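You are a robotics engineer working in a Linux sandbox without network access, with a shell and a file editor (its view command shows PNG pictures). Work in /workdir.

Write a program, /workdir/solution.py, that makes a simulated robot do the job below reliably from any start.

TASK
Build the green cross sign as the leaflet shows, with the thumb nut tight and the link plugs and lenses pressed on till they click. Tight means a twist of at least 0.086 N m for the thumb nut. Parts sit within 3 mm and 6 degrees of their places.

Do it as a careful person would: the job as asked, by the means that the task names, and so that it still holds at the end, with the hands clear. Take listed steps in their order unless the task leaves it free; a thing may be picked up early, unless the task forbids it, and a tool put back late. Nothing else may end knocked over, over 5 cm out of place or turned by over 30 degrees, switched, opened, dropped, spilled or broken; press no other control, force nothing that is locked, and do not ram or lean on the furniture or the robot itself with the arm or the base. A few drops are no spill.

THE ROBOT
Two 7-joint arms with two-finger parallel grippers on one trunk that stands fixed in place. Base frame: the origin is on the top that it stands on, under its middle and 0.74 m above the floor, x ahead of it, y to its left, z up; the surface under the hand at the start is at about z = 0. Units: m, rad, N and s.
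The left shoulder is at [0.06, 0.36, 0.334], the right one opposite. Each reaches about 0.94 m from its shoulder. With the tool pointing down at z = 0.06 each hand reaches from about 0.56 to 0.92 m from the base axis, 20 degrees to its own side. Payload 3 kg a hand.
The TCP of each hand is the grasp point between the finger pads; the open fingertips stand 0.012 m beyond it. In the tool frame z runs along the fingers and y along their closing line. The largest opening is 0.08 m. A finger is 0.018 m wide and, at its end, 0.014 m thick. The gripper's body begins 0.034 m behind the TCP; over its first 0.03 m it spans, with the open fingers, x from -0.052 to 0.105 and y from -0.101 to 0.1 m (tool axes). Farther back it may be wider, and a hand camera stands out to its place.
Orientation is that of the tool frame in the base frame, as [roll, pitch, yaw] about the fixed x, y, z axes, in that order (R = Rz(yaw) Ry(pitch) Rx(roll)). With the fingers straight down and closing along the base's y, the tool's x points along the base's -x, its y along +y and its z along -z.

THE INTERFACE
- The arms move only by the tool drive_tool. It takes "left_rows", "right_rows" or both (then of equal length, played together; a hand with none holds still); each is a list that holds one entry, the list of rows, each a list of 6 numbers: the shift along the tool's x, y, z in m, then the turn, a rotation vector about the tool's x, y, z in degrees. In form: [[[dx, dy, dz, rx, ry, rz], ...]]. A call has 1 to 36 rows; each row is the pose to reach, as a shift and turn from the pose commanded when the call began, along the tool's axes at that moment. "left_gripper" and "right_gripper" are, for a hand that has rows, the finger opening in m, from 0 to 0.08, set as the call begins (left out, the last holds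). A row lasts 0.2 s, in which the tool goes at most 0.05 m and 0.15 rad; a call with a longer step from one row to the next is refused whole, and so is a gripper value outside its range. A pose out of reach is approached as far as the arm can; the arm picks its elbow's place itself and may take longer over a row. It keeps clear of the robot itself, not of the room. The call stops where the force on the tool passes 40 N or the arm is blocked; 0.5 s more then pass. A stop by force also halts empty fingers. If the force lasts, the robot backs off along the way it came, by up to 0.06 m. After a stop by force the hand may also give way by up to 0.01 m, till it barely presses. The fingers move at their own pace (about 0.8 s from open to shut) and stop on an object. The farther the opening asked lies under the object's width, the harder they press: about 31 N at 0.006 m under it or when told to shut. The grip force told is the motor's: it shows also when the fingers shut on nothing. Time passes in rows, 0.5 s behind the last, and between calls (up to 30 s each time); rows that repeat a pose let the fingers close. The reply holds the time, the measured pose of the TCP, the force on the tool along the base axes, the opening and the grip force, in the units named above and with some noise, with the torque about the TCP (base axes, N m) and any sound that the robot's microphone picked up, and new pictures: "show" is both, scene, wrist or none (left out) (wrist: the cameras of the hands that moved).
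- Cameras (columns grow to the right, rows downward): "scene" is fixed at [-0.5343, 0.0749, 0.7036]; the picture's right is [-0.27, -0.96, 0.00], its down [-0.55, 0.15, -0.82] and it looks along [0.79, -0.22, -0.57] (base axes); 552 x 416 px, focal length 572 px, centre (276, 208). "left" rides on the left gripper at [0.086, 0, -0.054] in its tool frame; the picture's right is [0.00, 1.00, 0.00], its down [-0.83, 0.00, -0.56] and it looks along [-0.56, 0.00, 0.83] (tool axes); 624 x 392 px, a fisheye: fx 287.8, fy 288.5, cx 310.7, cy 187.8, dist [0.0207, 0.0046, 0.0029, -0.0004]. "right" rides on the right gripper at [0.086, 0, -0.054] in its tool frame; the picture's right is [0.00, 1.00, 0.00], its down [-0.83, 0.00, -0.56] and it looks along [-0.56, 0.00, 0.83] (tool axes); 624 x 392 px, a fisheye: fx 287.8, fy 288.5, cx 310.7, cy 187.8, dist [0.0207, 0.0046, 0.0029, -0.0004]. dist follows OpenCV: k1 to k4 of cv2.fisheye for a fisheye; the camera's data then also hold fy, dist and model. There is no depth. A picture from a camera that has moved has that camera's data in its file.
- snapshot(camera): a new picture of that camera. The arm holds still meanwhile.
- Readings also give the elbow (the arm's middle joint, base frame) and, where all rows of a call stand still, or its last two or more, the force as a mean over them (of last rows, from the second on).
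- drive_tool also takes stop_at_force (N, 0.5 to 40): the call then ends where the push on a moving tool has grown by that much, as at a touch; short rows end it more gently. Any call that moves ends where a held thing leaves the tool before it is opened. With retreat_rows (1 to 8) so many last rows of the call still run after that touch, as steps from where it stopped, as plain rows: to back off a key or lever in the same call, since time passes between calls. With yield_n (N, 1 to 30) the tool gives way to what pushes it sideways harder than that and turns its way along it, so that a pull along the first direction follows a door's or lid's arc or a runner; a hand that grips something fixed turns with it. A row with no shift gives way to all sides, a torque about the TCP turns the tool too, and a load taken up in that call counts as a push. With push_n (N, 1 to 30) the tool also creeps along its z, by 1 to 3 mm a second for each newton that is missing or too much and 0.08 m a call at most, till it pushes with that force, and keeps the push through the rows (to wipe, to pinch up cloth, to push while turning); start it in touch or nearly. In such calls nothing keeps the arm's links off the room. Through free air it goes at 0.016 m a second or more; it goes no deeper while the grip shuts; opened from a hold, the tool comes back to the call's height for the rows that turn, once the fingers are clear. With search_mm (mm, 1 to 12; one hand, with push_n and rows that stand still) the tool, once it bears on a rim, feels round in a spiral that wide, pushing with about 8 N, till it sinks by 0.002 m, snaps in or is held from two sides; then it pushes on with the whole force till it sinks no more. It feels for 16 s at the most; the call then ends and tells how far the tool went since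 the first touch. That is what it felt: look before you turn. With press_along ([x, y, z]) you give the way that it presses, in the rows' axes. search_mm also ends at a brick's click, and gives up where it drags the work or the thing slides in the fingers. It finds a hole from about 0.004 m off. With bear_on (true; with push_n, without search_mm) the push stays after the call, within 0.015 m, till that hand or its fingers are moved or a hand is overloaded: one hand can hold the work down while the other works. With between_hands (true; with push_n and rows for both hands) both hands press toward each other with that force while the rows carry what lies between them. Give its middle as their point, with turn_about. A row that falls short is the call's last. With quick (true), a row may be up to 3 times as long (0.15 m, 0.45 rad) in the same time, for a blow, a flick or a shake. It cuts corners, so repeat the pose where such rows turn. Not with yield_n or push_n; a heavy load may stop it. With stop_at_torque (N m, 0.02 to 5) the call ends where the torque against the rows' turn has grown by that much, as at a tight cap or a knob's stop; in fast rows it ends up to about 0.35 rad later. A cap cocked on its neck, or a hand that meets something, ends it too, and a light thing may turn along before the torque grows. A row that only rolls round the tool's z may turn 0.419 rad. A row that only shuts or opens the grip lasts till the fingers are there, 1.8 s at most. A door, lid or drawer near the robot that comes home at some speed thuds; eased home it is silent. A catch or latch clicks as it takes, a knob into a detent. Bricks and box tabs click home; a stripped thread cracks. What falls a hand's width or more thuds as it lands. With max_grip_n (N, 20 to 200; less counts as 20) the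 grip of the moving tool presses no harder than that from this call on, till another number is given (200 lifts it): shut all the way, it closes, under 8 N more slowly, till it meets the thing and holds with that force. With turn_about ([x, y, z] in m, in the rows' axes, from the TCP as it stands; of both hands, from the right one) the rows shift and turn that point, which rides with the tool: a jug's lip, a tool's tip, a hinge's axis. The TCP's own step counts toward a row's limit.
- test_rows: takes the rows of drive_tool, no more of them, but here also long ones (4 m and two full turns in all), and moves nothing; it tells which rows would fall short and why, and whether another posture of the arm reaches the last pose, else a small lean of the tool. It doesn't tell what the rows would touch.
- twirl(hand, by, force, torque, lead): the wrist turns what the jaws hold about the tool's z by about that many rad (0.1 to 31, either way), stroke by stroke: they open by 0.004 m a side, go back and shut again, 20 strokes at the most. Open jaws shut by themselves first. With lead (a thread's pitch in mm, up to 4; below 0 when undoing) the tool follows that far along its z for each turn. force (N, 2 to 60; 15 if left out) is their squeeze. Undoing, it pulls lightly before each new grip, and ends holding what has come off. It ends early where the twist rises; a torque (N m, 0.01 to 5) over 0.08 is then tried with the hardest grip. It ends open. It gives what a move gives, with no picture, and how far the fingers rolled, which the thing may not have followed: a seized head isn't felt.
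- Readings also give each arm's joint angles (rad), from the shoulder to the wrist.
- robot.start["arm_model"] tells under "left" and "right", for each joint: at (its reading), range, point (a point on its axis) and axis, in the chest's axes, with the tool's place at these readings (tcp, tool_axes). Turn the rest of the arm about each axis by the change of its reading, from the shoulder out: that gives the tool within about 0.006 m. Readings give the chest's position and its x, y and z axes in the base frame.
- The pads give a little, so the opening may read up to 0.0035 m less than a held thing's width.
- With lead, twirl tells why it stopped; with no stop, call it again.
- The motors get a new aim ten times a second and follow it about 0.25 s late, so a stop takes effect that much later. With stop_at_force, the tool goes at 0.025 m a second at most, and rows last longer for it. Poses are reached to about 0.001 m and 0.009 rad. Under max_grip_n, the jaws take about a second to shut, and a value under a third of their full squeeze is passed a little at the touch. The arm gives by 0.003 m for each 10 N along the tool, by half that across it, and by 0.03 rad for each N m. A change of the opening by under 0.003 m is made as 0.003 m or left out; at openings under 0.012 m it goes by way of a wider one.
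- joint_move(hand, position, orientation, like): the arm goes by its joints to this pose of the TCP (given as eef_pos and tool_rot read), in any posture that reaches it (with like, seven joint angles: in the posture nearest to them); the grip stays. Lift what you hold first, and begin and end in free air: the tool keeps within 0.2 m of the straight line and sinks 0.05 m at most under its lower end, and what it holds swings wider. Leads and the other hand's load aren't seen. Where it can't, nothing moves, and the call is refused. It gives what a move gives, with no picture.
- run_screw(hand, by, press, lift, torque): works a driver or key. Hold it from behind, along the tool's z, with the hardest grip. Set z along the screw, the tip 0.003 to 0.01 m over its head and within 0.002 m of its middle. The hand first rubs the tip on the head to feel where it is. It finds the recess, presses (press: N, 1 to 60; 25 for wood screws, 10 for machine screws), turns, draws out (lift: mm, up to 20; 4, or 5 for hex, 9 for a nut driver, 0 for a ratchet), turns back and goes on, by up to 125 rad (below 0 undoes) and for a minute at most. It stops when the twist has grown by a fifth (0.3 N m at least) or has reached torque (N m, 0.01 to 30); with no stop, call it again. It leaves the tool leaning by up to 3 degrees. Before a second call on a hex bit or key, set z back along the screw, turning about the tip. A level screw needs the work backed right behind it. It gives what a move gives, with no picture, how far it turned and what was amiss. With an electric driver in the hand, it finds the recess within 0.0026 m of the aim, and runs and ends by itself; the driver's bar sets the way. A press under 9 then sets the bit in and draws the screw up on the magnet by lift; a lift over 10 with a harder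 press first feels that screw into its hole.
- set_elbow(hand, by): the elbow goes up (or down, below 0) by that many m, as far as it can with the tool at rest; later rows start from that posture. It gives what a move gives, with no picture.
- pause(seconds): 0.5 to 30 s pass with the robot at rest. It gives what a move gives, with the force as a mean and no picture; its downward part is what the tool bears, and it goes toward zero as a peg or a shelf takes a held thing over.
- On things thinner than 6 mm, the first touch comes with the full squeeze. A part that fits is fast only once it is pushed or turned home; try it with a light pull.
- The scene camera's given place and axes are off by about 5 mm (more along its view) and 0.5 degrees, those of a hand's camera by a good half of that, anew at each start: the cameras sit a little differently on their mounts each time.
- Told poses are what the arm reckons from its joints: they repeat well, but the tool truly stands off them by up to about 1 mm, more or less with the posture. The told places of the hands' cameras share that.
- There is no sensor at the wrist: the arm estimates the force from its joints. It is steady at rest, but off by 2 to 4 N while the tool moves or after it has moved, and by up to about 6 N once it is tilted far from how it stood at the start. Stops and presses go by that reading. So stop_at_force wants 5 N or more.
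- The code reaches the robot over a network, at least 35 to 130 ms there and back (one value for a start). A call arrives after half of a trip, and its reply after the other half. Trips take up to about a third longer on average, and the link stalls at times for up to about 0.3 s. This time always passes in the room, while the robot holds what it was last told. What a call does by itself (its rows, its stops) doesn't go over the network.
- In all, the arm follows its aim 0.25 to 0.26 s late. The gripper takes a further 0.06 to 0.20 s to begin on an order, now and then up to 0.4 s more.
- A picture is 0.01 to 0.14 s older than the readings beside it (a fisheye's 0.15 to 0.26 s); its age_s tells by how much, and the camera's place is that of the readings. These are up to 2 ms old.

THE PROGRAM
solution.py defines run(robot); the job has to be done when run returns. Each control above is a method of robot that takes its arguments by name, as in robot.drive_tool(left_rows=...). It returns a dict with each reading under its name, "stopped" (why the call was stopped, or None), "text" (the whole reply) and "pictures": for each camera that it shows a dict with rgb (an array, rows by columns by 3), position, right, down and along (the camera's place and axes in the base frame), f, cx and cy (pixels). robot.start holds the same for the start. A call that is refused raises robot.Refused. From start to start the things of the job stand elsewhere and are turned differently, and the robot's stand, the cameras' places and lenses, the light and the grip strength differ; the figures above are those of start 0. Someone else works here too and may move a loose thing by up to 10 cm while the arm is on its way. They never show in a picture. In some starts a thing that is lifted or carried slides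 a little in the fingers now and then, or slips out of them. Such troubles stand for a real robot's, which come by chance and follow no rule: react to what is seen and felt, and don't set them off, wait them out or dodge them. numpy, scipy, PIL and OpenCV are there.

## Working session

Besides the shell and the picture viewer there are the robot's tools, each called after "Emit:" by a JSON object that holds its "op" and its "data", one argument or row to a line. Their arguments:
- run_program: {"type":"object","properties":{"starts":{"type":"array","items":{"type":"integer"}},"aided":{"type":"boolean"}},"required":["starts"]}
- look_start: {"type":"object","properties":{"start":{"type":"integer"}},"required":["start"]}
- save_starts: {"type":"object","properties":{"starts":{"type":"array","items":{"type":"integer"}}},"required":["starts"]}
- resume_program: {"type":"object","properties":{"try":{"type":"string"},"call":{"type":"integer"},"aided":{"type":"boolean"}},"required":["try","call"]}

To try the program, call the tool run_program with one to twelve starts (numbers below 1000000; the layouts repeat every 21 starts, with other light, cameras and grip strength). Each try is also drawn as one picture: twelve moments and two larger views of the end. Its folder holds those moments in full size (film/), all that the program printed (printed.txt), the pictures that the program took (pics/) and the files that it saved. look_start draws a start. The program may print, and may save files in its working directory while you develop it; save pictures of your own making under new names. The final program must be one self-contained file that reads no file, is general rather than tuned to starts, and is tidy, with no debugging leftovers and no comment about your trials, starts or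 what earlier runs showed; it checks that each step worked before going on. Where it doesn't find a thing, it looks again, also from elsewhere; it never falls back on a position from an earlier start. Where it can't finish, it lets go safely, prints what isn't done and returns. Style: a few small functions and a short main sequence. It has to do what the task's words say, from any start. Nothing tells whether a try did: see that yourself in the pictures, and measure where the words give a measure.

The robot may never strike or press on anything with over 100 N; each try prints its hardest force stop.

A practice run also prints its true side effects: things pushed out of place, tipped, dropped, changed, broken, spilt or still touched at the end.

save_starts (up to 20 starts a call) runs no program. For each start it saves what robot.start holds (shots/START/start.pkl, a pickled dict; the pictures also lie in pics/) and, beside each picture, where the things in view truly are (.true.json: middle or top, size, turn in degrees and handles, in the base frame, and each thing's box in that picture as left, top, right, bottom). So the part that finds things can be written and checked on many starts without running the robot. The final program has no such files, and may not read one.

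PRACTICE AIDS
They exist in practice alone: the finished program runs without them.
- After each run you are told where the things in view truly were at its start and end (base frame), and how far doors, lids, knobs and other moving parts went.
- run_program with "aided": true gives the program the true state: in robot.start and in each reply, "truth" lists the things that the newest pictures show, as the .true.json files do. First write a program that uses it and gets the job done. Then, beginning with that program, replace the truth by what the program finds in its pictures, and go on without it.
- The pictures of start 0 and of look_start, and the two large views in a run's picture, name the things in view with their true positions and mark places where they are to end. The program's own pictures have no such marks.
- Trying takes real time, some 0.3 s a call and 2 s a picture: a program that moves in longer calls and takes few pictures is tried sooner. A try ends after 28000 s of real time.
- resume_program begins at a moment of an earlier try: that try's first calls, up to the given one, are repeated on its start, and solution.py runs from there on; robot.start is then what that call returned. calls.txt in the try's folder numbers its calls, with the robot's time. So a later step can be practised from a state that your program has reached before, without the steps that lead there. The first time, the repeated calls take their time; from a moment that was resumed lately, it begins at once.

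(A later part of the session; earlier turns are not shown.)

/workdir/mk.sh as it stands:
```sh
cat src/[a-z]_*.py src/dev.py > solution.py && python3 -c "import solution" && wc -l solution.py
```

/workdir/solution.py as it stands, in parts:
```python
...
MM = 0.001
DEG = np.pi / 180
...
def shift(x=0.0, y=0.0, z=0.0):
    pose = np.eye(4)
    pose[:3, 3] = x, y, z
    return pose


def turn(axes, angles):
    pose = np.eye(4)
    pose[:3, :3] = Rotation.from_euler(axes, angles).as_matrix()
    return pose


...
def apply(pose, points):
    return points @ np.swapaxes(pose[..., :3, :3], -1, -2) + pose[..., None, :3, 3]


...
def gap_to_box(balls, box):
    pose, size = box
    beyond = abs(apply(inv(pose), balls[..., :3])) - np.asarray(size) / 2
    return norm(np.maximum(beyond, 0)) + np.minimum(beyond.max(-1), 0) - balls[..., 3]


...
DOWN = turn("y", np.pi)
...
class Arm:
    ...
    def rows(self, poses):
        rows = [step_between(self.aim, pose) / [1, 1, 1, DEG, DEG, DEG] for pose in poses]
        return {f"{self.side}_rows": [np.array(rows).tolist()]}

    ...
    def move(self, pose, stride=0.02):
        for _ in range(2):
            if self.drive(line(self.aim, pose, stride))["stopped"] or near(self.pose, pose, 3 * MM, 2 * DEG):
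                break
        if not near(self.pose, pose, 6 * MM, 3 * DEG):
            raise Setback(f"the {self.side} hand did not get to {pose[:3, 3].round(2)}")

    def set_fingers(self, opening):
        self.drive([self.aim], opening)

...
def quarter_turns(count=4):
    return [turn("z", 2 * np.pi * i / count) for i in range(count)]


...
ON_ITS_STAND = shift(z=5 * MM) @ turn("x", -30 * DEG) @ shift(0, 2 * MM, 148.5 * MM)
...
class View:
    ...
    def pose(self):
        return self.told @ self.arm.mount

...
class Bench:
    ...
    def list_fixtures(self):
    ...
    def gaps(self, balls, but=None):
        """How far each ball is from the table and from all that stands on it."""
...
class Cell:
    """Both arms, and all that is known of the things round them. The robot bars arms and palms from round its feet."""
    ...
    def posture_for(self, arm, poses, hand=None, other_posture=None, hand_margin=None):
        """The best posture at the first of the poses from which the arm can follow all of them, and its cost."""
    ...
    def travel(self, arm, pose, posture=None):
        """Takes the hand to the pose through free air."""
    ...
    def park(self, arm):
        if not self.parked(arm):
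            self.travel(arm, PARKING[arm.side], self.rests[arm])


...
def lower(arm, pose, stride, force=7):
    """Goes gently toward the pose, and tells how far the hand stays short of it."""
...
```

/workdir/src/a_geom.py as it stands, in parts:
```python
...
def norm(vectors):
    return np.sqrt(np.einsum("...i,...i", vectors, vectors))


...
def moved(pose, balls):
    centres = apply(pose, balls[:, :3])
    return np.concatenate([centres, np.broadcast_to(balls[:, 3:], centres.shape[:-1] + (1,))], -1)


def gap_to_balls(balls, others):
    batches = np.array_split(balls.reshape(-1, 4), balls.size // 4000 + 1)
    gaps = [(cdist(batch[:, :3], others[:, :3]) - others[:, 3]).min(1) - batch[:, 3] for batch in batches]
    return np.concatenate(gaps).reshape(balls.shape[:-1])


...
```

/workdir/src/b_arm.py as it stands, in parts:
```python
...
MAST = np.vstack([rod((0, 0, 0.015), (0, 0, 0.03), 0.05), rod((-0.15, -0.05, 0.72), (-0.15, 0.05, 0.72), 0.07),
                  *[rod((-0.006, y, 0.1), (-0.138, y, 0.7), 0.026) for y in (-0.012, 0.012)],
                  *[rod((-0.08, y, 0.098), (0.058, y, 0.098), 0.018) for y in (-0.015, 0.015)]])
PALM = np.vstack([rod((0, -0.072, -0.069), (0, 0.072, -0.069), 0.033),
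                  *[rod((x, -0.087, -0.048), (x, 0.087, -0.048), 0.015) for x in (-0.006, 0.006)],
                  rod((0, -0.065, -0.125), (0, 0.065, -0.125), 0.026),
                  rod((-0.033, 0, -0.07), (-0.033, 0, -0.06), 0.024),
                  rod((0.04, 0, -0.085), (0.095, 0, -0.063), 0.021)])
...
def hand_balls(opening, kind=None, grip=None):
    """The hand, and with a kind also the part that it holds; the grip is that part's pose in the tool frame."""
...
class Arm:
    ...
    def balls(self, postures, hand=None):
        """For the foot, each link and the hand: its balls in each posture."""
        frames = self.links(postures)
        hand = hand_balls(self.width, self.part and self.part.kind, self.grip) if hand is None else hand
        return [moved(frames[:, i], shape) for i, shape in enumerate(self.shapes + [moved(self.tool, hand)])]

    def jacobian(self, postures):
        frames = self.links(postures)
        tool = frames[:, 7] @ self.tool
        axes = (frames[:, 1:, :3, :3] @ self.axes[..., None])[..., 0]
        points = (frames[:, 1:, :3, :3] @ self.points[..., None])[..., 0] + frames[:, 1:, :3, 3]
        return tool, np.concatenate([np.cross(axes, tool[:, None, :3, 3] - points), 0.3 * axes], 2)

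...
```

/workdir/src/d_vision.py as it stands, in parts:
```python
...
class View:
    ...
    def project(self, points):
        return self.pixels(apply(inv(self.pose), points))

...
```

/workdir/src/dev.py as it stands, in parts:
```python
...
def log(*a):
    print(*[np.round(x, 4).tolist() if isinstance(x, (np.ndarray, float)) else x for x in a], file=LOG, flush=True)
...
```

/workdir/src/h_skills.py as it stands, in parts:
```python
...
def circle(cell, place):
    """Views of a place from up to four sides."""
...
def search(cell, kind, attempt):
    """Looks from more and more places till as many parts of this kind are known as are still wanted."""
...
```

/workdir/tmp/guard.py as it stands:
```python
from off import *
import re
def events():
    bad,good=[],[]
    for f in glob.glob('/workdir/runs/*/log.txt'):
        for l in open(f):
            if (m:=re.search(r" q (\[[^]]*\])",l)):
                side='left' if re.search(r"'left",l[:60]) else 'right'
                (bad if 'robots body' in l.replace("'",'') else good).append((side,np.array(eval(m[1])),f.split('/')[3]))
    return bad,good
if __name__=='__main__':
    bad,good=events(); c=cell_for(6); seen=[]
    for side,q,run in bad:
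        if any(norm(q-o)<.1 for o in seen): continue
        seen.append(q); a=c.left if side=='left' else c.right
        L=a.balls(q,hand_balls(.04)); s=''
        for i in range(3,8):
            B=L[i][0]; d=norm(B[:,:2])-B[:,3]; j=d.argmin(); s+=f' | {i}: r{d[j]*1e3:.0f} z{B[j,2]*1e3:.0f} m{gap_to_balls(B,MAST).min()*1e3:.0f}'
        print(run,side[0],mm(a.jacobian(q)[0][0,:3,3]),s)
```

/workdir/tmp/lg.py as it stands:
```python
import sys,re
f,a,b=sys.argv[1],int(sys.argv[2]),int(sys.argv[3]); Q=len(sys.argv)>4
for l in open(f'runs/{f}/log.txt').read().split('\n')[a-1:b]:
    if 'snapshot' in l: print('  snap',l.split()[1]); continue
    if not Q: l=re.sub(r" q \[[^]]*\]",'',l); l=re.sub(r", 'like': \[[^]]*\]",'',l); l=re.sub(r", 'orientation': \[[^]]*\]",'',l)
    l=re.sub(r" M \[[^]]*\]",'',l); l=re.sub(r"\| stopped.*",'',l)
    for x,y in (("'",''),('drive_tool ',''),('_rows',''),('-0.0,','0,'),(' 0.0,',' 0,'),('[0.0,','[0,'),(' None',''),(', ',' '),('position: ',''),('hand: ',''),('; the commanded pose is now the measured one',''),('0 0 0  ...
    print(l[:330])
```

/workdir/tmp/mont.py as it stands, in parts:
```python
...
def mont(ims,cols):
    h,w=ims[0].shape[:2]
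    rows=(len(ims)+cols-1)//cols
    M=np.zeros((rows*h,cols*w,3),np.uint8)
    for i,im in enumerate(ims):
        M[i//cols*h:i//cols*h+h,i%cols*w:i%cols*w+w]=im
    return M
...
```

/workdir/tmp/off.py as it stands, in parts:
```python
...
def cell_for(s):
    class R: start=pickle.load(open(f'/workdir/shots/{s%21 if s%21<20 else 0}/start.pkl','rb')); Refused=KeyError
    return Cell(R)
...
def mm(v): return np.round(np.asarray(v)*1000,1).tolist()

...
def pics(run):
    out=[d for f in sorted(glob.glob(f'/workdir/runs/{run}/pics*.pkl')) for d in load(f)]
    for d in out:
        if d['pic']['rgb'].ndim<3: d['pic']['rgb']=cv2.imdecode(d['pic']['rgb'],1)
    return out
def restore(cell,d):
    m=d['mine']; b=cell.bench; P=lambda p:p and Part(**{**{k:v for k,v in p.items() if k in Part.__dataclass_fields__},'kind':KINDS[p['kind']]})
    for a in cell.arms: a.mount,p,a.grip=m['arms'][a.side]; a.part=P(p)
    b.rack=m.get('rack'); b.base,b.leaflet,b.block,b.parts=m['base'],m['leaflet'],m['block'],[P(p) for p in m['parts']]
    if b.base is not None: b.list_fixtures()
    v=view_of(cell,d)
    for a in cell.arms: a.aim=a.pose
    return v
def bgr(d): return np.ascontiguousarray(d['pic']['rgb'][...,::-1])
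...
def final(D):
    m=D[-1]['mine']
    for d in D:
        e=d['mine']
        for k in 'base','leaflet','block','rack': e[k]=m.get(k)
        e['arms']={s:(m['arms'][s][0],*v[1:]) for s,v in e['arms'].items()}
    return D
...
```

Emit:
{"op": "run_program", "data": {
  "starts": [4,6,8,9,10,11,12,14],
  "aided": true
}}

```text
start 4: the program ran to its end; ended at 1309 s after 769 calls; force stops 0; side effects: none; picture: runs/023_start4/film.png
truly, at the start (base frame, m): driver block middle [0.13, -0.108, 0.006], turned -155.0 degrees; light module middle [0.171, -0.048, 0.006], turned -52.0 degrees; light module middle [0.209, -0.303, 0.006], turned -180.0 degrees; light module middle [0.124, -0.233, 0.006], turned 147.0 degrees; light module middle [0.305, 0.183, 0.006], turned 109.0 degrees; thumb nut middle [0.249, -0.056, 0.007], turned 121.0 degrees; square lens middle [0.397, -0.417, 0.021], turned 72.0 degrees; link plug middle [0.236, 0.041, 0.006], turned 110.0 degrees; long lens middle [0.484, -0.318, 0.021], turned 33.0 degrees; link plug middle [0.302, 0.054, 0.006], turned 18.0 degrees; long lens middle [0.529, -0.394, 0.021], turned 38.0 degrees; link plug middle [0.058, 0.101, 0.006], turned -71.0 degrees; long lens middle [0.561, -0.238, 0.021], turned 32.0 degrees; link plug middle [0.1, -0.056, 0.006], turned -112.0 degrees; long lens middle [0.748, -0.287, 0.021], turned 2.0 degrees; sign leaflet middle [0.539, 0.022, 0.133], turned -47.0 degrees
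truly, at the end (base frame, m): square lens middle [0.358, -0.173, 0.038], turned -135.0 degrees; link plug middle [0.378, -0.152, 0.036], turned 45.0 degrees; long lens middle [0.408, -0.222, 0.038], turned -45.0 degrees; long lens middle [0.308, -0.222, 0.038], turned -135.0 degrees; long lens middle [0.408, -0.123, 0.038], turned 45.0 degrees; long lens middle [0.308, -0.123, 0.038], turned 135.0 degrees

start 6: the program ran to its end; ended at 1355 s after 805 calls; force stops 0; side effects: none; picture: runs/023_start6/film.png
truly, at the start (base frame, m): driver block middle [0.045, 0.164, 0.006], turned 37.0 degrees; light module middle [0.176, -0.025, 0.006], turned -40.0 degrees; light module middle [0.159, -0.126, 0.006], turned -66.0 degrees; light module middle [0.258, 0.052, 0.006], turned -41.0 degrees; light module middle [0.242, 0.0, 0.006], turned 129.0 degrees; thumb nut middle [0.07, 0.029, 0.007], turned 141.0 degrees; square lens middle [0.348, -0.499, 0.021], turned 46.0 degrees; link plug middle [0.234, -0.278, 0.006], turned 146.0 degrees; long lens middle [0.494, -0.347, 0.021], turned 88.0 degrees; link plug middle [0.293, 0.089, 0.006], turned -60.0 degrees; long lens middle [0.289, -0.367, 0.021], turned -176.0 degrees; link plug middle [0.095, -0.201, 0.006], turned 94.0 degrees; long lens middle [0.556, -0.238, 0.021], turned 11.0 degrees; link plug middle [0.335, 0.14, 0.006], turned -117.0 degrees; long lens middle [0.765, -0.26, 0.021], turned -150.0 degrees; sign leaflet middle [0.571, 0.01, 0.133], turned -45.0 degrees
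truly, at the end (base frame, m): square lens middle [0.358, -0.173, 0.038], turned 135.0 degrees; long lens middle [0.408, -0.222, 0.038], turned -45.0 degrees; long lens middle [0.308, -0.222, 0.038], turned -135.0 degrees; long lens middle [0.408, -0.123, 0.038], turned 45.0 degrees; long lens middle [0.308, -0.123, 0.038], turned 135.0 degrees

start 8: the program ran to its end; ended at 733 s after 358 calls; force stops 3, the hardest at 58 N; side effects: none; picture: runs/023_start8/film.png
truly, at the start (base frame, m): driver block middle [0.084, -0.225, 0.006], turned -95.0 degrees; light module middle [0.173, -0.245, 0.006], turned 67.0 degrees; light module middle [0.208, 0.003, 0.006], turned -52.0 degrees; light module middle [0.275, 0.047, 0.006], turned 77.0 degrees; light module middle [0.268, 0.183, 0.006], turned 119.0 degrees; thumb nut middle [0.174, -0.031, 0.007], turned 157.0 degrees; square lens middle [0.282, -0.425, 0.021], turned 172.0 degrees; link plug middle [0.145, -0.152, 0.006], turned -159.0 degrees; long lens middle [0.495, -0.337, 0.021], turned 123.0 degrees; link plug middle [0.26, -0.055, 0.006], turned 26.0 degrees; long lens middle [0.378, -0.476, 0.021], turned -139.0 degrees; link plug middle [0.097, 0.125, 0.006], turned 94.0 degrees; long lens middle [0.57, -0.22, 0.021], turned 145.0 degrees; link plug middle [0.344, 0.027, 0.006], turned 57.0 degrees; long lens middle [0.615, -0.305, 0.021], turned 44.0 degrees; sign leaflet middle [0.561, 0.02, 0.133], turned -45.0 degrees
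truly, at the end (base frame, m): driver block middle [0.358, -0.173, 0.028], turned 45.0 degrees; light module middle [0.173, -0.245, 0.006], turned 67.0 degrees; light module middle [0.208, 0.003, 0.006], turned -52.0 degrees; light module middle [0.275, 0.047, 0.006], turned 77.0 degrees; light module middle [0.268, 0.183, 0.006], turned 119.0 degrees; thumb nut middle [0.358, -0.173, 0.041], turned 19.0 degrees; square lens middle [0.282, -0.425, 0.021], turned 172.0 degrees; link plug middle [0.145, -0.152, 0.006], turned -159.0 degrees; long lens middle [0.495, -0.337, 0.021], turned 123.0 degrees; link plug middle [0.26, -0.055, 0.006], turned 26.0 degrees; long lens middle [0.378, -0.476, 0.021], turned -139.0 degrees; link plug middle [0.097, 0.125, 0.006], turned 94.0 degrees; long lens middle [0.57, -0.22, 0.021], turned 145.0 degrees; link plug middle [0.306, -0.009, 0.006], turned 56.0 degrees; long lens middle [0.615, -0.305, 0.021], turned 44.0 degrees
Stopped because a thumb nut slipped out of the fingers. Not fitted: thumb nut (1), light module (4), link plug (4), square lens (1), long lens (4).

start 9: the program ran to its end; ended at 651 s after 313 calls; force stops 3, the hardest at 58 N; side effects: none; picture: runs/023_start9/film.png
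truly, at the start (base frame, m): driver block middle [0.07, -0.069, 0.006], turned 160.0 degrees; light module middle [0.162, -0.276, 0.006], turned 106.0 degrees; light module middle [0.2, -0.021, 0.006], turned -40.0 degrees; light module middle [0.295, 0.11, 0.006], turned 27.0 degrees; light module middle [0.365, 0.226, 0.006], turned -60.0 degrees; thumb nut middle [0.261, -0.058, 0.007], turned -128.0 degrees; square lens middle [0.288, -0.423, 0.021], turned 44.0 degrees; link plug middle [0.117, -0.189, 0.006], turned 86.0 degrees; long lens middle [0.589, -0.27, 0.021], turned -59.0 degrees; link plug middle [0.317, 0.042, 0.006], turned -146.0 degrees; long lens middle [0.521, -0.393, 0.021], turned 56.0 degrees; link plug middle [0.073, 0.09, 0.006], turned 111.0 degrees; long lens middle [0.407, -0.507, 0.021], turned 109.0 degrees; link plug middle [0.142, 0.236, 0.006], turned 57.0 degrees; long lens middle [0.717, -0.246, 0.021], turned 44.0 degrees; sign leaflet middle [0.557, 0.013, 0.133], turned -45.0 degrees
truly, at the end (base frame, m): driver block middle [0.358, -0.173, 0.028], turned -45.0 degrees; light module middle [0.162, -0.276, 0.006], turned 106.0 degrees; light module middle [0.2, -0.021, 0.006], turned -40.0 degrees; light module middle [0.295, 0.11, 0.006], turned 27.0 degrees; light module middle [0.365, 0.226, 0.006], turned -60.0 degrees; thumb nut middle [0.358, -0.173, 0.041], turned 142.0 degrees; square lens middle [0.288, -0.423, 0.021], turned 44.0 degrees; link plug middle [0.117, -0.189, 0.006], turned 86.0 degrees; long lens middle [0.589, -0.27, 0.021], turned -59.0 degrees; link plug middle [0.317, 0.042, 0.006], turned -146.0 degrees; long lens middle [0.521, -0.393, 0.021], turned 56.0 degrees; link plug middle [0.073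, 0.09, 0.006], turned 111.0 degrees; long lens middle [0.407, -0.507, 0.021], turned 109.0 degrees; link plug middle [0.142, 0.236, 0.006], turned 57.0 degrees; long lens middle [0.717, -0.246, 0.021], turned 44.0 degrees
Stopped because a thumb nut slipped out of the fingers. Not fitted: thumb nut (1), light module (4), link plug (4), square lens (1), long lens (4).

start 10: the program ran to its end; ended at 375 s after 226 calls; force stops 0; side effects: none; picture: runs/023_start10/film.png
truly, at the start (base frame, m): driver block middle [0.1, -0.116, 0.006], turned 52.0 degrees; light module middle [0.176, -0.026, 0.006], turned -54.0 degrees; light module middle [0.279, 0.052, 0.006], turned -73.0 degrees; light module middle [0.249, -0.015, 0.006], turned -45.0 degrees; light module middle [0.136, -0.164, 0.006], turned 49.0 degrees; thumb nut middle [0.145, -0.293, 0.007], turned -169.0 degrees; square lens middle [0.437, -0.337, 0.021], turned 41.0 degrees; link plug middle [0.224, 0.206, 0.006], turned -2.0 degrees; long lens middle [0.284, -0.383, 0.021], turned -53.0 degrees; link plug middle [0.404, 0.205, 0.006], turned -11.0 degrees; long lens middle [0.526, -0.378, 0.021], turned 30.0 degrees; link plug middle [0.164, -0.092, 0.006], turned 138.0 degrees; long lens middle [0.532, -0.252, 0.021], turned 47.0 degrees; link plug middle [0.157, 0.211, 0.006], turned 47.0 degrees; long lens middle [0.611, -0.298, 0.021], turned 57.0 degrees; sign leaflet middle [0.569, 0.002, 0.133], turned -43.0 degrees
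truly, at the end (base frame, m): driver block middle [0.358, -0.172, 0.028], turned 135.0 degrees; light module middle [0.176, -0.026, 0.006], turned -54.0 degrees; light module middle [0.279, 0.052, 0.006], turned -73.0 degrees; light module middle [0.249, -0.015, 0.006], turned -45.0 degrees; light module middle [0.136, -0.164, 0.006], turned 49.0 degrees; thumb nut middle [0.145, -0.293, 0.007], turned -169.0 degrees; square lens middle [0.437, -0.337, 0.021], turned 41.0 degrees; link plug middle [0.224, 0.206, 0.006], turned -2.0 degrees; long lens middle [0.284, -0.383, 0.021], turned -53.0 degrees; link plug middle [0.404, 0.205, 0.006], turned -11.0 degrees; long lens middle [0.526, -0.378, 0.021], turned 30.0 degrees; link plug middle [0.164, -0.092, 0.006], turned 138.0 degrees; long lens middle [0.532, -0.252, 0.021], turned 47.0 degrees; link plug middle [0.157, 0.211, 0.006], turned 47.0 degrees; long lens middle [0.611, -0.298, 0.021], turned 57.0 degrees
Stopped because something is in the way of the left hand. Not fitted: thumb nut (1), light module (4), link plug (4), square lens (1), long lens (4).

start 11: the program ran to its end; ended at 657 s after 384 calls; force stops 0; side effects: none; picture: runs/023_start11/film.png
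truly, at the start (base frame, m): driver block middle [0.181, -0.118, 0.006], turned -141.0 degrees; light module middle [0.239, 0.206, 0.006], turned -55.0 degrees; light module middle [0.191, -0.265, 0.006], turned 68.0 degrees; light module middle [0.279, -0.014, 0.006], turned 28.0 degrees; light module middle [0.269, 0.055, 0.006], turned 51.0 degrees; thumb nut middle [0.145, -0.192, 0.007], turned 174.0 degrees; square lens middle [0.391, -0.491, 0.021], turned 148.0 degrees; link plug middle [0.287, 0.138, 0.006], turned 172.0 degrees; long lens middle [0.504, -0.298, 0.021], turned 58.0 degrees; link plug middle [0.425, -0.032, 0.006], turned -45.0 degrees; long lens middle [0.254, -0.344, 0.021], turned 24.0 degrees; link plug middle [0.183, -0.033, 0.006], turned 55.0 degrees; long lens middle [0.317, -0.438, 0.021], turned 42.0 degrees; link plug middle [0.099, 0.144, 0.006], turned -77.0 degrees; long lens middle [0.634, -0.256, 0.021], turned 44.0 degrees; sign leaflet middle [0.551, 0.021, 0.133], turned -45.0 degrees
truly, at the end (base frame, m): driver block middle [0.358, -0.172, 0.028], turned -45.0 degrees; light module middle [0.308, -0.123, 0.028], turned 135.0 degrees; light module middle [0.308, -0.222, 0.028], turned -135.0 degrees; light module middle [0.408, -0.123, 0.028], turned 45.0 degrees; light module middle [0.407, -0.222, 0.028], turned -45.0 degrees; thumb nut middle [0.358, -0.173, 0.041], turned 39.0 degrees; square lens middle [0.391, -0.491, 0.021], turned 148.0 degrees; link plug middle [0.287, 0.138, 0.006], turned 172.0 degrees; long lens middle [0.504, -0.298, 0.021], turned 58.0 degrees; link plug middle [0.425, -0.032, 0.006], turned -45.0 degrees; long lens middle [0.254, -0.344, 0.021], turned 24.0 degrees; link plug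 middle [0.183, -0.033, 0.006], turned 55.0 degrees; long lens middle [0.317, -0.438, 0.021], turned 42.0 degrees; link plug middle [0.099, 0.144, 0.006], turned -77.0 degrees; long lens middle [0.634, -0.256, 0.021], turned 44.0 degrees
Stopped because the right arm finds no free way to [0.08 0.14 0.07]. Not fitted: link plug (4), square lens (1), long lens (4).

start 12: the program ran to its end; ended at 1290 s after 724 calls; force stops 0; side effects: none; picture: runs/023_start12/film.png
truly, at the start (base frame, m): driver block middle [0.054, -0.092, 0.006], turned 137.0 degrees; light module middle [0.154, -0.078, 0.006], turned -65.0 degrees; light module middle [0.273, 0.216, 0.006], turned -136.0 degrees; light module middle [0.222, -0.016, 0.006], turned 146.0 degrees; light module middle [0.328, 0.062, 0.006], turned -50.0 degrees; thumb nut middle [0.388, 0.202, 0.007], turned 123.0 degrees; square lens middle [0.529, -0.346, 0.021], turned 96.0 degrees; link plug middle [0.158, 0.203, 0.006], turned 88.0 degrees; long lens middle [0.256, -0.347, 0.021], turned -61.0 degrees; link plug middle [0.063, 0.099, 0.006], turned -116.0 degrees; long lens middle [0.429, -0.399, 0.021], turned 118.0 degrees; link plug middle [0.089, 0.198, 0.006], turned 142.0 degrees; long lens middle [0.561, -0.216, 0.021], turned 36.0 degrees; link plug middle [0.272, 0.025, 0.006], turned -140.0 degrees; long lens middle [0.708, -0.256, 0.021], turned -105.0 degrees; sign leaflet middle [0.551, 0.021, 0.133], turned -45.0 degrees
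truly, at the end (base frame, m): square lens middle [0.358, -0.173, 0.038], turned -45.0 degrees; long lens middle [0.308, -0.222, 0.038], turned -135.0 degrees; long lens middle [0.408, -0.123, 0.038], turned 45.0 degrees; long lens middle [0.308, -0.123, 0.038], turned 135.0 degrees; long lens middle [0.408, -0.222, 0.038], turned -45.0 degrees

start 14: the program ran to its end; ended at 1489 s after 820 calls; force stops 0; side effects: none; picture: runs/023_start14/film.png
truly, at the start (base frame, m): driver block middle [0.163, -0.122, 0.006], turned -51.0 degrees; light module middle [0.177, -0.048, 0.006], turned -58.0 degrees; light module middle [0.153, -0.244, 0.006], turned 100.0 degrees; light module middle [0.249, 0.174, 0.006], turned -77.0 degrees; light module middle [0.271, 0.081, 0.006], turned -122.0 degrees; thumb nut middle [0.273, -0.322, 0.007], turned -83.0 degrees; square lens middle [0.445, -0.376, 0.021], turned -53.0 degrees; link plug middle [0.043, -0.075, 0.006], turned -180.0 degrees; long lens middle [0.219, -0.399, 0.021], turned -164.0 degrees; link plug middle [0.305, -0.005, 0.006], turned 79.0 degrees; long lens middle [0.739, -0.268, 0.021], turned 140.0 degrees; link plug middle [0.069, 0.157, 0.006], turned 108.0 degrees; long lens middle [0.515, -0.269, 0.021], turned 36.0 degrees; link plug middle [0.225, 0.003, 0.006], turned 74.0 degrees; long lens middle [0.577, -0.346, 0.021], turned 46.0 degrees; sign leaflet middle [0.525, 0.046, 0.133], turned -46.0 degrees
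truly, at the end (base frame, m): square lens middle [0.358, -0.173, 0.038], turned -45.0 degrees; long lens middle [0.408, -0.222, 0.038], turned -45.0 degrees; long lens middle [0.408, -0.123, 0.038], turned 45.0 degrees; long lens middle [0.308, -0.123, 0.038], turned 135.0 degrees; long lens middle [0.308, -0.222, 0.038], turned -135.0 degrees
```

```bash
cd /workdir && python3 tmp/sm.py 023 | sed 's/the force on the tool passed its limit at//; s/(the readings//g' | cut -c1-420 | awk '{k=$0; sub(/^ *[0-9]+/,"",k); if (k!=p) print; p=k}'
```

```text
== start10: 
  105!!something is in way of right hand 
  122!!something is in way of left hand 
  147!!something is in way of right hand 
  163!!something is in way of left hand 
  179!!something is in way of right hand 
  198!!right arm finds no free way to [ 0.18 -0.25  0.06] 
  214!!something is in way of left hand 
  251!!something is in way of left hand | refs 10 snaps 0
== start11: 64<the held thing left the tool> 
  66!!a dri slipped out of fingers 79:found dri [0.2665 -0.1646 0.018] [0 0 1.0] 0.6802 63.825 False L L 
  353!!right arm finds no free way to [0.08 0.14 0.07] 
  441!!right arm finds no free way to [0.08 0.14 0.07] | refs 38 snaps 0
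== start12: 
  99!!left arm finds no free way to [ 0.37 -0.06  0.09] L 168:mod short8 L 364:plug short5 423:plug short7 434:pressed 0.25 True L 534:plug short6 L 628:plug short5 L | refs 4 snaps 9
== start14: 76:dri seated [0.4 -1.3 -0.1 0 0 0] [0.49 0] 135:mod short9 L 339:plug short6 L 437:plug short4 448:pressed 0.25 True L 534:plug short5 560:grip plug [-2.2 0 -0.6 0 -0.1 0] [0.15 0] 565:grip plug [0.2 0 0.5 0 -0.1 0] [0.13 0] L 631:plug short7 L L 808:lon seated [-0.1 0.4 0 0 0 -0.1] [0.48 0] L 
  876!!no lon is within reach 
  888!!lon differs 906:grip lon [9.1 9.1 1.2 0.9 -3.9 -16.8] [0.6 0] L 955:lon seated [0.6 1.0 0 0 0 0.1] [0.48 0] | refs 3 snaps 9
== start4: 66:grip dri [-0.1 0 2.4 0 0.7 0] [0.71 0] 204:grip mod [-1.0 0 0.8 0 -2.1 0] [0.32 0] L 245:mod seated [0.6 0.5 0 0 0 -0.1] [0.45 0] L 296:mod short8 363:plug short5 L 454:plug short3 492:grip plug [4.7 0 -2.2 0 2.9 0] [0.55 0] 493<the held thing left the tool> 
  495!!a plug slipped out of fingers 517:found plug [0.0954 0.1081 0.006] [0 -1.0 0] 0.7358 14.375 False 550:grip plug [-0.7 0 3.2 0 1.5 0] [0.7 0] 573:plug short7 584:pressed 0.25 True 638:plug short4 642:plug home [-0.8 0.2 -2.2 -0.4 -0.1 -0.1] L 820:grip lon [6.3 -8.9 6.1 -11.6 -0.2 9.7] [0.98 0] L 861:grip lon [-2.0 0 1.4 0 2.3 0] [0.77 0] L | refs 11 snaps 9
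== start6: 
  74!!right arm finds no free way to [0.04 0.16 0.07] 130:grip nut [5.1 0 -1.3 0 1.1 0] [0.58 0] 138:laid 0.0045 0 237:mod short8 L 395:plug short4 399:plug home [1.5 -0.4 -2.4 -1.0 0.1 -0.1] 421:grip plug [-0.2 0 -0.1 0 0.6 0] [0.19 0] 427:grip plug [0 0 0.1 0 0.2 0] [0.14 0] L 495:plug short4 506:pressed 0.25 True L 594:plug short3 L 692:plug short5 
  758!!fingers met something on their way to lon 776:found lon [0.5873 -0.2788 0.021] [0 0 1.0] 0.8075 12.305 False 860:grip lon [0.2 0 2.4 0 0.3 0.1] [0.79 0] 898:grip lon [0.8 0 2.7 0 -2.5 0] [0.83 0] L 934:lon seated [0.4 -0.1 0.1 0 0 0] [0.47 0] | refs 14 snaps 9
== start8: L 132:nut home [-0.6 0.7 3.1 0.8 -0.8 -119.4] 
  139!!nut does not sit right 152:found nut [0.3578 -0.1721 0.0405] [0.0502 -0.0018 0.9987] 0.7799 0 True 163<the held thing left the tool> 
  165!!a nut slipped out of fingers 178:found nut [0.3579 -0.1725 0.0405] [0.0253 -0.0003 0.9997] 0.7567 0 True 189< 50 N > 
  190!!left hand did not get to [ 0.36 -0.17  0.08] 191<the held thing left the tool> 
  193!!a nut slipped out of fingers 206:found nut [0.3578 -0.1722 0.0406] [0.0358 0.0008 0.9994] 0.783 0 True 217< 47 N > 
  219!!a nut slipped out of fingers 232:found nut [0.3581 -0.1726 0.0405] [0.0195 -0.0001 0.9998] 0.8144 3.2921 True 243< 58 N > 
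  245!!a nut slipped out of fingers 258:found nut [0.3578 -0.1724 0.0407] [0.0329 -0.0006 0.9995] 0.7724 0 True 269<the held thing left the tool> 
  271!!a nut slipped out of fingers 284:found nut [0.3578 -0.1723 0.0404] [0.046 -0.0016 0.9989] 0.7571 0 True 295<the held thing left the tool> 
  297!!a nut slipped out of fingers 310:found nut [0.3579 -0.1726 0.0405] [0.0205 0.0009 0.9998] 0.7698 0 True 322<the held thing left the tool> 
  324!!a nut slipped out of fingers 338:found nut [0.3578 -0.1723 0.0408] [0.0328 -0.0001 0.9995] 0.8133 0 True 349<the held thing left the tool> 
  351!!a nut slipped out of fingers 364:found nut [0.3578 -0.1725 0.0405] [0.0085 0.0002 1.0] 0.7991 0.2524 True 375<the held thing left the tool> 
  377!!a nut slipped out of fingers 390:found nut [0.3576 -0.1726 0.0406] [0.0738 -0.0017 0.9973] 0.7868 2.3246 True 401<the held thing left the tool> 
  403!!a nut slipped out of fingers | refs 0 snaps 0
== start9: L 104:dri seated [0.2 -0.5 0.1 0 0 -0.2] [0.47 0] 132:nut home [-0.4 -0.5 3.2 1.2 0 -148.1] 
  139!!nut does not sit right 152:found nut [0.3573 -0.1724 0.0408] [0.0212 0.0007 0.9998] 0.8142 5.1495 True 163<the held thing left the tool> 
  165!!a nut slipped out of fingers 178:found nut [0.3573 -0.1724 0.0408] [0.0163 0.0005 0.9999] 0.813 2.5546 True 189< 41 N > 
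  190!!left hand did not get to [ 0.36 -0.17  0.08] 191<the held thing left the tool> 
  193!!a nut slipped out of fingers 206:found nut [0.3574 -0.1724 0.0408] [0.0127 0.0001 0.9999] 0.7588 0 True 217<the held thing left the tool> 
  219!!a nut slipped out of fingers 232:found nut [0.3575 -0.1724 0.0407] [0.0114 0.0004 0.9999] 0.8133 2.054 True 243< 40 N > 
  244!!left hand did not get to [ 0.36 -0.17  0.08] 245<the held thing left the tool> 
  247!!a nut slipped out of fingers 260:found nut [0.3575 -0.1724 0.0409] [0.017 0.0006 0.9999] 0.822 0 True 271<the held thing left the tool> 
  273!!a nut slipped out of fingers 286:found nut [0.3573 -0.1724 0.0411] [0.0333 0.0014 0.9994] 0.804 1.0423 True 297<the held thing left the tool> 
  299!!a nut slipped out of fingers 312:found nut [0.3574 -0.1724 0.0409] [0.0247 0.0003 0.9997] 0.8335 4.8596 True 323< 58 N > 
  324!!left hand did not get to [ 0.36 -0.17  0.08] 325<the held thing left the tool> 
  327!!a nut slipped out of fingers 341:found nut [0.3575 -0.1722 0.0409] [0.0166 -0.0003 0.9999] 0.7771 0.3042 True 352<the held thing left the tool> 
  354!!a nut slipped out of fingers | refs 0 snaps 0
```

```bash
cd /workdir && grep -n "out of reach" runs/023_start10/log.txt | sed 's/drive_tool.*->//; s/F \[.* w / w /' | cut -c1-260 | head -5; python3 tmp/lg.py 023_start11 343 362 q | cut -c1-300
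```

```text
102:# 95 169.8  [0.1703, -0.2632, 0.039]  w 0.08 0.0 q [1.7, 0.728, -1.03, 2.787, 0.984, 1.401, -0.463] None right hand out of reach, approached as far as the arm can: row 8 (row 8: the arm would meet the robot's body; short by 0.007 m and 0.0 rad) cpu0.8
119:# 110 195.7  [0.173, -0.265, 0.0408]  w 0.08 0.1 q [1.141, 0.972, 0.035, 1.433, 0.822, 1.374, 0.675] None left hand out of reach, approached as far as the arm can: row 7 (row 7: the arm would meet the robot's body; short by 0.005 m and 0.0 rad) cpu0.9
128:# 117 207.9  [0.1574, -0.2606, 0.0354]  w 0.08 0.1 q [1.148, 0.855, 0.058, 1.682, 1.044, 1.133, 0.682] None left hand out of reach, approached as far as the arm can: row 10 (row 10: the arm would meet the robot's body; short by 0.006 m and 0.0 rad) cpu0.8
144:# 131 231.4  [0.179, -0.2776, 0.0418]  w 0.08 0.1 q [-0.195, 0.515, 0.897, 2.815, -0.794, 1.211, 0.342] None right hand out of reach, approached as far as the arm can: row 7 (row 7: the arm would meet the robot's body; short by 0.005 m and 0.0 rad) cpu0.8
160:# 145 254.5  [0.1803, -0.2785, 0.0414]  w 0.08 0.0 q [1.206, 0.707, 0.141, 1.932, 2.257, 0.515, 0.393] None left hand out of reach, approached as far as the arm can: row 7 (row 7: the arm would meet the robot's body; short by 0.007 m and 0.0 rad) cpu0.8
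# 294 joint_move {right [0.085 0.141 0.071] orientation: [-3.142 0.349 -2.909] like: [2.028 0.402 -0.459 2.401 -0.512 0.348 1.855]} REFUSED it found no way there; nothing moved
# 295 612.3 joint_move {right [0.219 0.138 0.126] orientation: [-3.095 0.324 -3.051] like: [1.702 0.285 -0.391 2.347 -0.448 0.512 1.636]} -> [0.2196 0.1376 0.1262] F [0.3 0.8 -0.2] w 0.0512 0.0 q [1.663 0.281 -0.354 2.344 -0.475 0.52 1.653]  
# 296 joint_move {right [0.085 0.141 0.071] orientation: [-3.142 0.349 -2.909] like: [2.028 0.402 -0.459 2.401 -0.512 0.348 1.855]} REFUSED it found no way there; nothing moved
# 297 613.6 joint_move {right [0.151 0.145 0.098] orientation: [-3.117 0.339 -2.981] like: [1.865 0.344 -0.425 2.374 -0.48 0.43 1.745]} -> [0.1518 0.145 0.0977] F [-0.2 -0.5 0.0] w 0.0512 0.1 q [1.838 0.342 -0.4 2.368 -0.501 0.44 1.761]  
# 298 joint_move {right [0.085 0.141 0.071] orientation: [-3.142 0.349 -2.909] like: [2.028 0.402 -0.459 2.401 -0.512 0.348 1.855]} REFUSED it found no way there; nothing moved
# 299 test {right: [0.0714 0.0067 0.0031 -2.7675 -0.6436 -3.8297 4]} right hand would fall short: row 3 4 (row 3: the arm would meet the robots body; short by 0.008 m and 0.017 rad; no clear posture reaches the last pose from here; it does with the tool turned by [-0.244 -0.052 -0.087] rad about the
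# 300 joint_move {right [0.085 0.141 0.071] orientation: [-3.142 0.349 -2.909] like: [2.028 0.402 -0.459 2.401 -0.512 0.348 1.855]} REFUSED it found no way there; nothing moved
# 301 test {right: [0.0714 0.0067 0.0031 -2.7675 -0.6436 -3.8297 4]} right hand would fall short: row 3 4 (row 3: the arm would meet the robots body; short by 0.008 m and 0.017 rad; no clear posture reaches the last pose from here; it does with the tool turned by [-0.244 -0.052 -0.087] rad about the
# 302 joint_move {right [0.085 0.141 0.071] orientation: [-3.142 0.349 -2.909] like: [2.028 0.402 -0.459 2.401 -0.512 0.348 1.855]} REFUSED it found no way there; nothing moved
# 303 test {right: [0.0714 0.0067 0.0031 -2.7675 -0.6436 -3.8297 4]} right hand would fall short: row 3 4 (row 3: the arm would meet the robots body; short by 0.008 m and 0.017 rad; no clear posture reaches the last pose from here; it does with the tool turned by [-0.244 -0.052 -0.087] rad about the
>> SETBACK the right arm finds no free way to [0.08 0.14 0.07]
# 304 616.5 {right: [still 1] right_gripper: 0.051} -> [0.1514 0.1449 0.0978] F [0 -0.5 -0.5] w 0.0512 0.2 q [1.834 0.34 -0.396 2.37 -0.496 0.436 1.756]  cpu0.9
# 305 joint_move {right [0.085 0.141 0.071] orientation: [-3.142 0.349 -2.909] like: [2.028 0.402 -0.459 2.401 -0.512 0.348 1.855]} REFUSED it found no way there; nothing moved
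# 306 test {right: [0.0714 0.0067 0.0031 -2.7675 -0.6436 -3.8297 4]} right hand would fall short: row 3 4 (row 3: the arm would meet the robots body; short by 0.008 m and 0.017 rad; no clear posture reaches the last pose from here; it does with the tool turned by [-0.244 -0.052 -0.087] rad about the
# 307 joint_move {right [0.085 0.141 0.071] orientation: [-3.142 0.349 -2.909] like: [2.028 0.402 -0.459 2.401 -0.512 0.348 1.855]} REFUSED it found no way there; nothing moved
# 308 test {right: [0.0714 0.0067 0.0031 -2.7675 -0.6436 -3.8297 4]} right hand would fall short: row 3 4 (row 3: the arm would meet the robots body; short by 0.008 m and 0.017 rad; no clear posture reaches the last pose from here; it does with the tool turned by [-0.244 -0.052 -0.087] rad about the
# 309 joint_move {right [0.085 0.141 0.071] orientation: [-3.142 0.349 -2.909] like: [2.028 0.402 -0.459 2.401 -0.512 0.348 1.855]} REFUSED it found no way there; nothing moved
# 310 test {right: [0.0714 0.0067 0.0031 -2.7675 -0.6436 -3.8297 4]} right hand would fall short: row 3 4 (row 3: the arm would meet the robots body; short by 0.008 m and 0.017 rad; no clear posture reaches the last pose from here; it does with the tool turned by [-0.244 -0.052 -0.087] rad about the
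>> SETBACK the right arm finds no free way to [0.08 0.14 0.07]
# 311 619.6 {right: [still 1] right_gripper: 0.051} -> [0.1514 0.1449 0.0978] F [-0.1 -0.4 -0.5] w 0.0512 0.0 q [1.834 0.34 -0.396 2.37 -0.496 0.436 1.756]  cpu0.9
```

```bash
cd /workdir; cat > tmp/x.py <<'E'
from off import *
import re
c=cell_for(10)
for l in open('runs/023_start10/log.txt'):
    if "out of reach" in l:
        a=c.left if "'left" in l[:60] else c.right; q=np.array(eval(re.search(r" q (\[[^]]*\])",l)[1])); w=float(re.search(r" w ([\d.]+)",l)[1])
        T=a.jacobian(q)[0][0]; T[:3,3]=eval(re.search(r"-> (\[[^]]*\])",l)[1]); B=hand_balls(w); H=moved(T,B); g=norm(H[:,:2]-[.06,-.36])-H[:,3]; n=len(PALM); i=g[:n].argmin(); j=n+g[n:].argmin()
        L=np.concatenate(a.balls(q)[3:7],1)
        print(a.side[0],w,'palm',mm(g[i]),'z',mm(H[i,2]),'finger',mm(g[j]),'z',mm(H[j,2]),mm(B[j]),'limb',mm(gap_to_balls(L,c.barred).min()))
a=c.right; a.width=.051
Q=np.linspace([1.865,0.344,-0.425,2.374,-0.48,0.43,1.745],[2.028,0.402,-0.459,2.401,-0.512,0.348,1.855],9)[[5,8]]
for q in Q:
  for i,L in enumerate(a.balls(q)):
    if i>2: g=gap_to_balls(L[0],MAST); print(i,mm(g.min()),mm(L[0][g.argmin()]),mm(gap_to_balls(L[0],c.barred).min()),end=' | ')
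  print()
E
OMP_NUM_THREADS=1 python3 tmp/x.py
```

```text
r 0.08 palm 123.9 z 153.0 finger 104.4 z 39.3 [8.0, -53.0, 11.0, 1.0] limb 91.3
l 0.08 palm 124.6 z 154.8 finger 104.9 z 41.0 [8.0, -53.0, 11.0, 1.0] limb 92.0
l 0.08 palm 115.6 z 149.4 finger 104.8 z 35.4 [8.0, -53.0, 11.0, 1.0] limb 89.9
r 0.08 palm 121.7 z 155.8 finger 105.8 z 42.2 [8.0, 53.0, 11.0, 1.0] limb 91.9
l 0.08 palm 122.1 z 155.4 finger 105.9 z 41.5 [8.0, 53.0, 11.0, 1.0] limb 91.6
r 0.08 palm 114.4 z 149.9 finger 104.4 z 36.1 [8.0, -53.0, 11.0, 1.0] limb 89.7
r 0.08 palm 123.1 z 156.2 finger 104.7 z 42.5 [8.0, -53.0, 11.0, 1.0] limb 91.2
l 0.08 palm 124.1 z 157.3 finger 105.4 z 43.8 [8.0, 53.0, 11.0, 1.0] limb 91.8
l 0.08 palm 116.8 z 151.4 finger 105.1 z 37.6 [8.0, 53.0, 11.0, 1.0] limb 90.1
l 0.08 palm 126.7 z 157.1 finger 105.2 z 43.2 [8.0, -53.0, 11.0, 1.0] limb 90.0
l 0.08 palm 120.5 z 150.9 finger 105.4 z 37.1 [8.0, -53.0, 11.0, 1.0] limb 92.4
3 85.8 [-38.4, -173.0, 590.2, 55.0] 293.8 | 4 49.0 [44.4, -30.5, 474.0, 56.0] 318.6 | 5 51.2 [77.1, 51.5, 283.4, 50.0] 186.9 | 6 66.3 [26.1, 128.5, 316.0, 48.0] 87.6 | 7 33.1 [100.9, 68.8, 146.3, 33.0] 16.3 | 
3 82.8 [-51.0, -173.7, 585.5, 55.0] 292.7 | 4 30.5 [26.6, -30.6, 466.4, 56.0] 314.0 | 5 30.4 [58.1, 47.6, 274.0, 50.0] 176.6 | 6 47.0 [1.7, 121.0, 306.0, 48.0] 90.4 | 7 14.0 [83.4, 51.1, 114.1, 15.0] 20.3 | 
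```

```bash
cd /workdir && cat > tmp/p.py <<'E'
def _run(robot):
    import re
    cell=Cell(robot); b=cell.bench; out=[]
    for a in cell.arms: a.move(shift(z=max(0,0.36-a.pose[2,3]))@a.pose); a.set_fingers(0.08)
    b.base=shift(.358,-.1725,.006)@turn('z',45*DEG); b.leaflet=shift(.569,.002)@turn('z',-43*DEG)@shift(y=-.0965)@ON_ITS_STAND; b.list_fixtures()
    b.fixtures.append((shift(.4,-.2,0),(2,2,.09)))
    a=cell.left; cell.park(cell.right); rad=np.arctan2(.067,.085)
    R=turn('z',-169*DEG+np.pi)@turn('y',55*DEG)@DOWN; corner=apply(R,np.array([[.008,-.053,.011]]))[0]
    for zc in (.015,.02,.025,.03,.035):
        P=[shift(*np.array([.06+r*np.cos(rad),-.36+r*np.sin(rad),z])-corner)@R for r,z in [(.2,.14),(.18,zc)]+[(r,zc) for r in np.arange(.13,.069,-.005)]]
        try:
            cell.travel(a,P[0],cell.posture_for(a,[P[0],P[2]])[0]); r=robot.r.test_rows(**a.rows(P))
        except (robot.Refused,Setback) as e: print(e); continue
        m=re.search(r'\(row (\d+): ([^;]*); short by ([\d.]+)',r['text'])
        print(zc,m and round(130-5*(int(m[1])-3)+1e3*float(m[3])),end=' | ')
    a.set_fingers(.02)
    for tilt in (0,42,50,55,60,65,72,-26,-33,-42):
        R=turn('z',-75*DEG+np.pi*(tilt<0))@turn('y',tilt*DEG)@DOWN; H=moved(R,hand_balls(.02)); low=H[(H[:,2]-H[:,3]).argmin()]
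        end=shift(*np.array([.358,-.045,.012+low[3]])-low[:3])@R
        try:
            for spin in quarter_turns(8):
                end=shift(.358,-.045,.012+low[3])@spin@shift(*-low[:3])@R; up=shift(z=.08)@end
                fx=b.fixtures.pop(); ok=b.gaps(moved(shift(z=.001)@end,hand_balls(.02))).min()>0; q=cell.posture_for(a,[up,end])[0]; b.fixtures.append(fx)
                if ok and q is not None and min(gap_to_box(moved(shift(z=-.012)@end,hand_balls(.02)),x).min() for x in b.fixtures[1:-1])>0: break
            else: print(tilt,'none'); continue
            cell.travel(a,up,q); a.move(shift(z=.012)@end); lower(a,shift(z=-.016)@end,.8*MM,6); print(tilt,'model',round(end[2,3]*1e3-12,1),'true',round(a.pose[2,3]*1e3-12,1),end=' | '); a.move(up)
        except (robot.Refused,Setback) as e: print(e)
E
sh mk.sh; cat tmp/p.py >> solution.py
```

```text
1605 solution.py
```

Emit:
{"op": "run_program", "data": {
  "starts": [10],
  "aided": true
}}

```text
start 10: the program ran to its end; ended at 111 s after 60 calls; force stops 0; side effects: none; picture: runs/024_start10/film.png
truly, at the start (base frame, m): driver block middle [0.1, -0.116, 0.006], turned 52.0 degrees; light module middle [0.176, -0.026, 0.006], turned -54.0 degrees; light module middle [0.279, 0.052, 0.006], turned -73.0 degrees; light module middle [0.249, -0.015, 0.006], turned -45.0 degrees; light module middle [0.136, -0.164, 0.006], turned 49.0 degrees; thumb nut middle [0.145, -0.293, 0.007], turned -169.0 degrees; square lens middle [0.437, -0.337, 0.021], turned 41.0 degrees; link plug middle [0.224, 0.206, 0.006], turned -2.0 degrees; long lens middle [0.284, -0.383, 0.021], turned -53.0 degrees; link plug middle [0.404, 0.205, 0.006], turned -11.0 degrees; long lens middle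 [0.526, -0.378, 0.021], turned 30.0 degrees; link plug middle [0.164, -0.092, 0.006], turned 138.0 degrees; long lens middle [0.532, -0.252, 0.021], turned 47.0 degrees; link plug middle [0.157, 0.211, 0.006], turned 47.0 degrees; long lens middle [0.611, -0.298, 0.021], turned 57.0 degrees; sign leaflet middle [0.569, 0.002, 0.133], turned -43.0 degrees
truly, at the end (base frame, m): driver block middle [0.1, -0.116, 0.006], turned 52.0 degrees; light module middle [0.176, -0.026, 0.006], turned -54.0 degrees; light module middle [0.279, 0.052, 0.006], turned -73.0 degrees; light module middle [0.249, -0.015, 0.006], turned -45.0 degrees; light module middle [0.136, -0.164, 0.006], turned 49.0 degrees; thumb nut middle [0.145, -0.293, 0.007], turned -169.0 degrees; square lens middle [0.437, -0.337, 0.021], turned 41.0 degrees; link plug middle [0.224, 0.206, 0.006], turned -2.0 degrees; long lens middle [0.284, -0.383, 0.021], turned -53.0 degrees; link plug middle [0.404, 0.205, 0.006], turned -11.0 degrees; long lens middle [0.526, -0.378, 0.021], turned 30.0 degrees; link plug middle [0.164, -0.092, 0.006], turned 138.0 degrees; long lens middle [0.532, -0.252, 0.021], turned 47.0 degrees; link plug middle [0.157, 0.211, 0.006], turned 47.0 degrees; long lens middle [0.611, -0.298, 0.021], turned 57.0 degrees; plug block middle [0.174, 0.082, 0.006], turned -45.0 degrees
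0.015 86 | 0.02 91 | 0.025 96 | 0.03 103 | 0.035 107 | 0 model 12.0 true 12.6 | 42 model 14.5 true 15.1 | 50 none
55 model 16.6 true 16.6 | 60 model 22.6 true 22.5 | 65 model 28.6 true 27.9 | 72 model 36.8 true 35.4 | -26 model 14.4 true 15.1 | -33 model 19.9 true 15.1 | -42 model 37.7 true 27.5 |
```

```bash
cd /workdir; sed "s/, \"e robot's body\")//g; s/(//g" runs/020_start13/printed.txt | cut -c1-1500; echo; OMP_NUM_THREADS=1 python3 tmp/guard.py | grep -v start10 | sed 's/ | 3:.*| 5:/ 5:/'; cat > tmp/x.py <<'E'
from off import *
c=cell_for(11); ims=[]
for run in '023_start12','023_start14':
  for d in final(pics(run)):
    v=restore(c,d); px=v.project(np.array([[0,0,.1]]))[0]; r=norm(v.eye-[0,0,.1])
    if r<.33 and 80<px[0]<540 and 70<px[1]<320 and all(norm(v.eye-e)>.08 for e,_ in ims):
        im=bgr(d).copy()
        for b in MAST[MAST[:,2]<.3]: cv2.circle(im,v.project(b[None,:3])[0].astype(int).tolist(),int(288*b[3]/norm(b[:3]-v.eye)),(0,255,255),1)
        ims.append((v.eye,cv2.getRectSubPix(im,(330,300),tuple(px))))
cv2.imwrite('tmp/a.png',mont([i for _,i in ims[:8]],4))
E
OMP_NUM_THREADS=1 python3 tmp/x.py
```

```text
l -60 0.55 None | solution.py:1423: UserWarning: Gimbal lock detected. Setting third angle to zero since it is not possible to uniquely determine all angles.
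  cell.travela,P[0],q); r=robot.r.test_rows**a.rowsP))
l 0 0.13 28 | l 0 0.17 18 | l 0 0.22 8 | l 0 0.28 -6 | l 0 0.34 -19 | l 0 0.4 -32 | l 0 0.47 None | l 0 0.55 None | l 0 0.63 None | r -60 0.47 None | r -60 0.55 None | r 0 0.22 8 | r 0 0.28 -6 | r 0 0.34 -19 | r 0 0.4 -32 | r 0 0.47 None | r 0 0.55 None | r 0 0.63 None | 

021_start18 r [259.1, -82.7, 237.6]  5: r379 z310 m365 | 6: r273 z316 m279 | 7: r192 z271 m193
016_start2 r [262.7, -148.4, 86.1]  5: r308 z302 m297 | 6: r254 z219 m205 | 7: r245 z156 m174
016_start22 l [92.5, -157.6, 65.6]  5: r31 z296 m24 | 6: r138 z193 m110 | 7: r79 z130 m39
016_start7 r [362.1, -144.5, 118.9]  5: r384 z294 m361 | 6: r334 z357 m292 | 7: r297 z195 m235
017_start6 r [86.4, 80.3, 228.0]  5: r27 z449 m70 | 6: r83 z358 m88 | 7: r26 z289 m8
018_start6 r [84.0, 85.2, 227.7]  5: r30 z448 m73 | 6: r83 z358 m86 | 7: r21 z289 m7
018_start6 r [41.9, 72.5, 37.4]  5: r52 z252 m59 | 6: r52 z171 m26 | 7: r34 z101 m-5
018_start6 r [38.0, 65.3, 51.1]  5: r49 z266 m60 | 6: r47 z184 m24 | 7: r27 z115 m-7
018_start6 r [8.8, 68.6, 44.8]  5: r57 z257 m58 | 6: r55 z176 m23 | 7: r29 z111 m-7
018_start6 r [41.0, 47.0, 74.9]  5: r64 z294 m62 | 6: r55 z194 m23 | 7: r22 z140 m-4
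018_start6 r [29.8, 46.2, 93.4]  5: r59 z312 m62 | 6: r51 z215 m20 | 7: r18 z160 m-5
018_start14 l [177.4, 187.8, 103.3]  5: r91 z295 m91 | 6: r174 z349 m171 | 7: r134 z150 m84Traceback (most recent call last):
  File "/workdir/tmp/x.py", line 10, in <module>
    cv2.imwrite('tmp/a.png',mont([i for _,i in ims[:8]],4))
                            ~~~~^^^^^^^^^^^^^^^^^^^^^^^^^^
  File "/workdir/tmp/mont.py", line 3, in mont
    h,w=ims[0].shape[:2]
        ~~~^^^
IndexError: list index out of range
```

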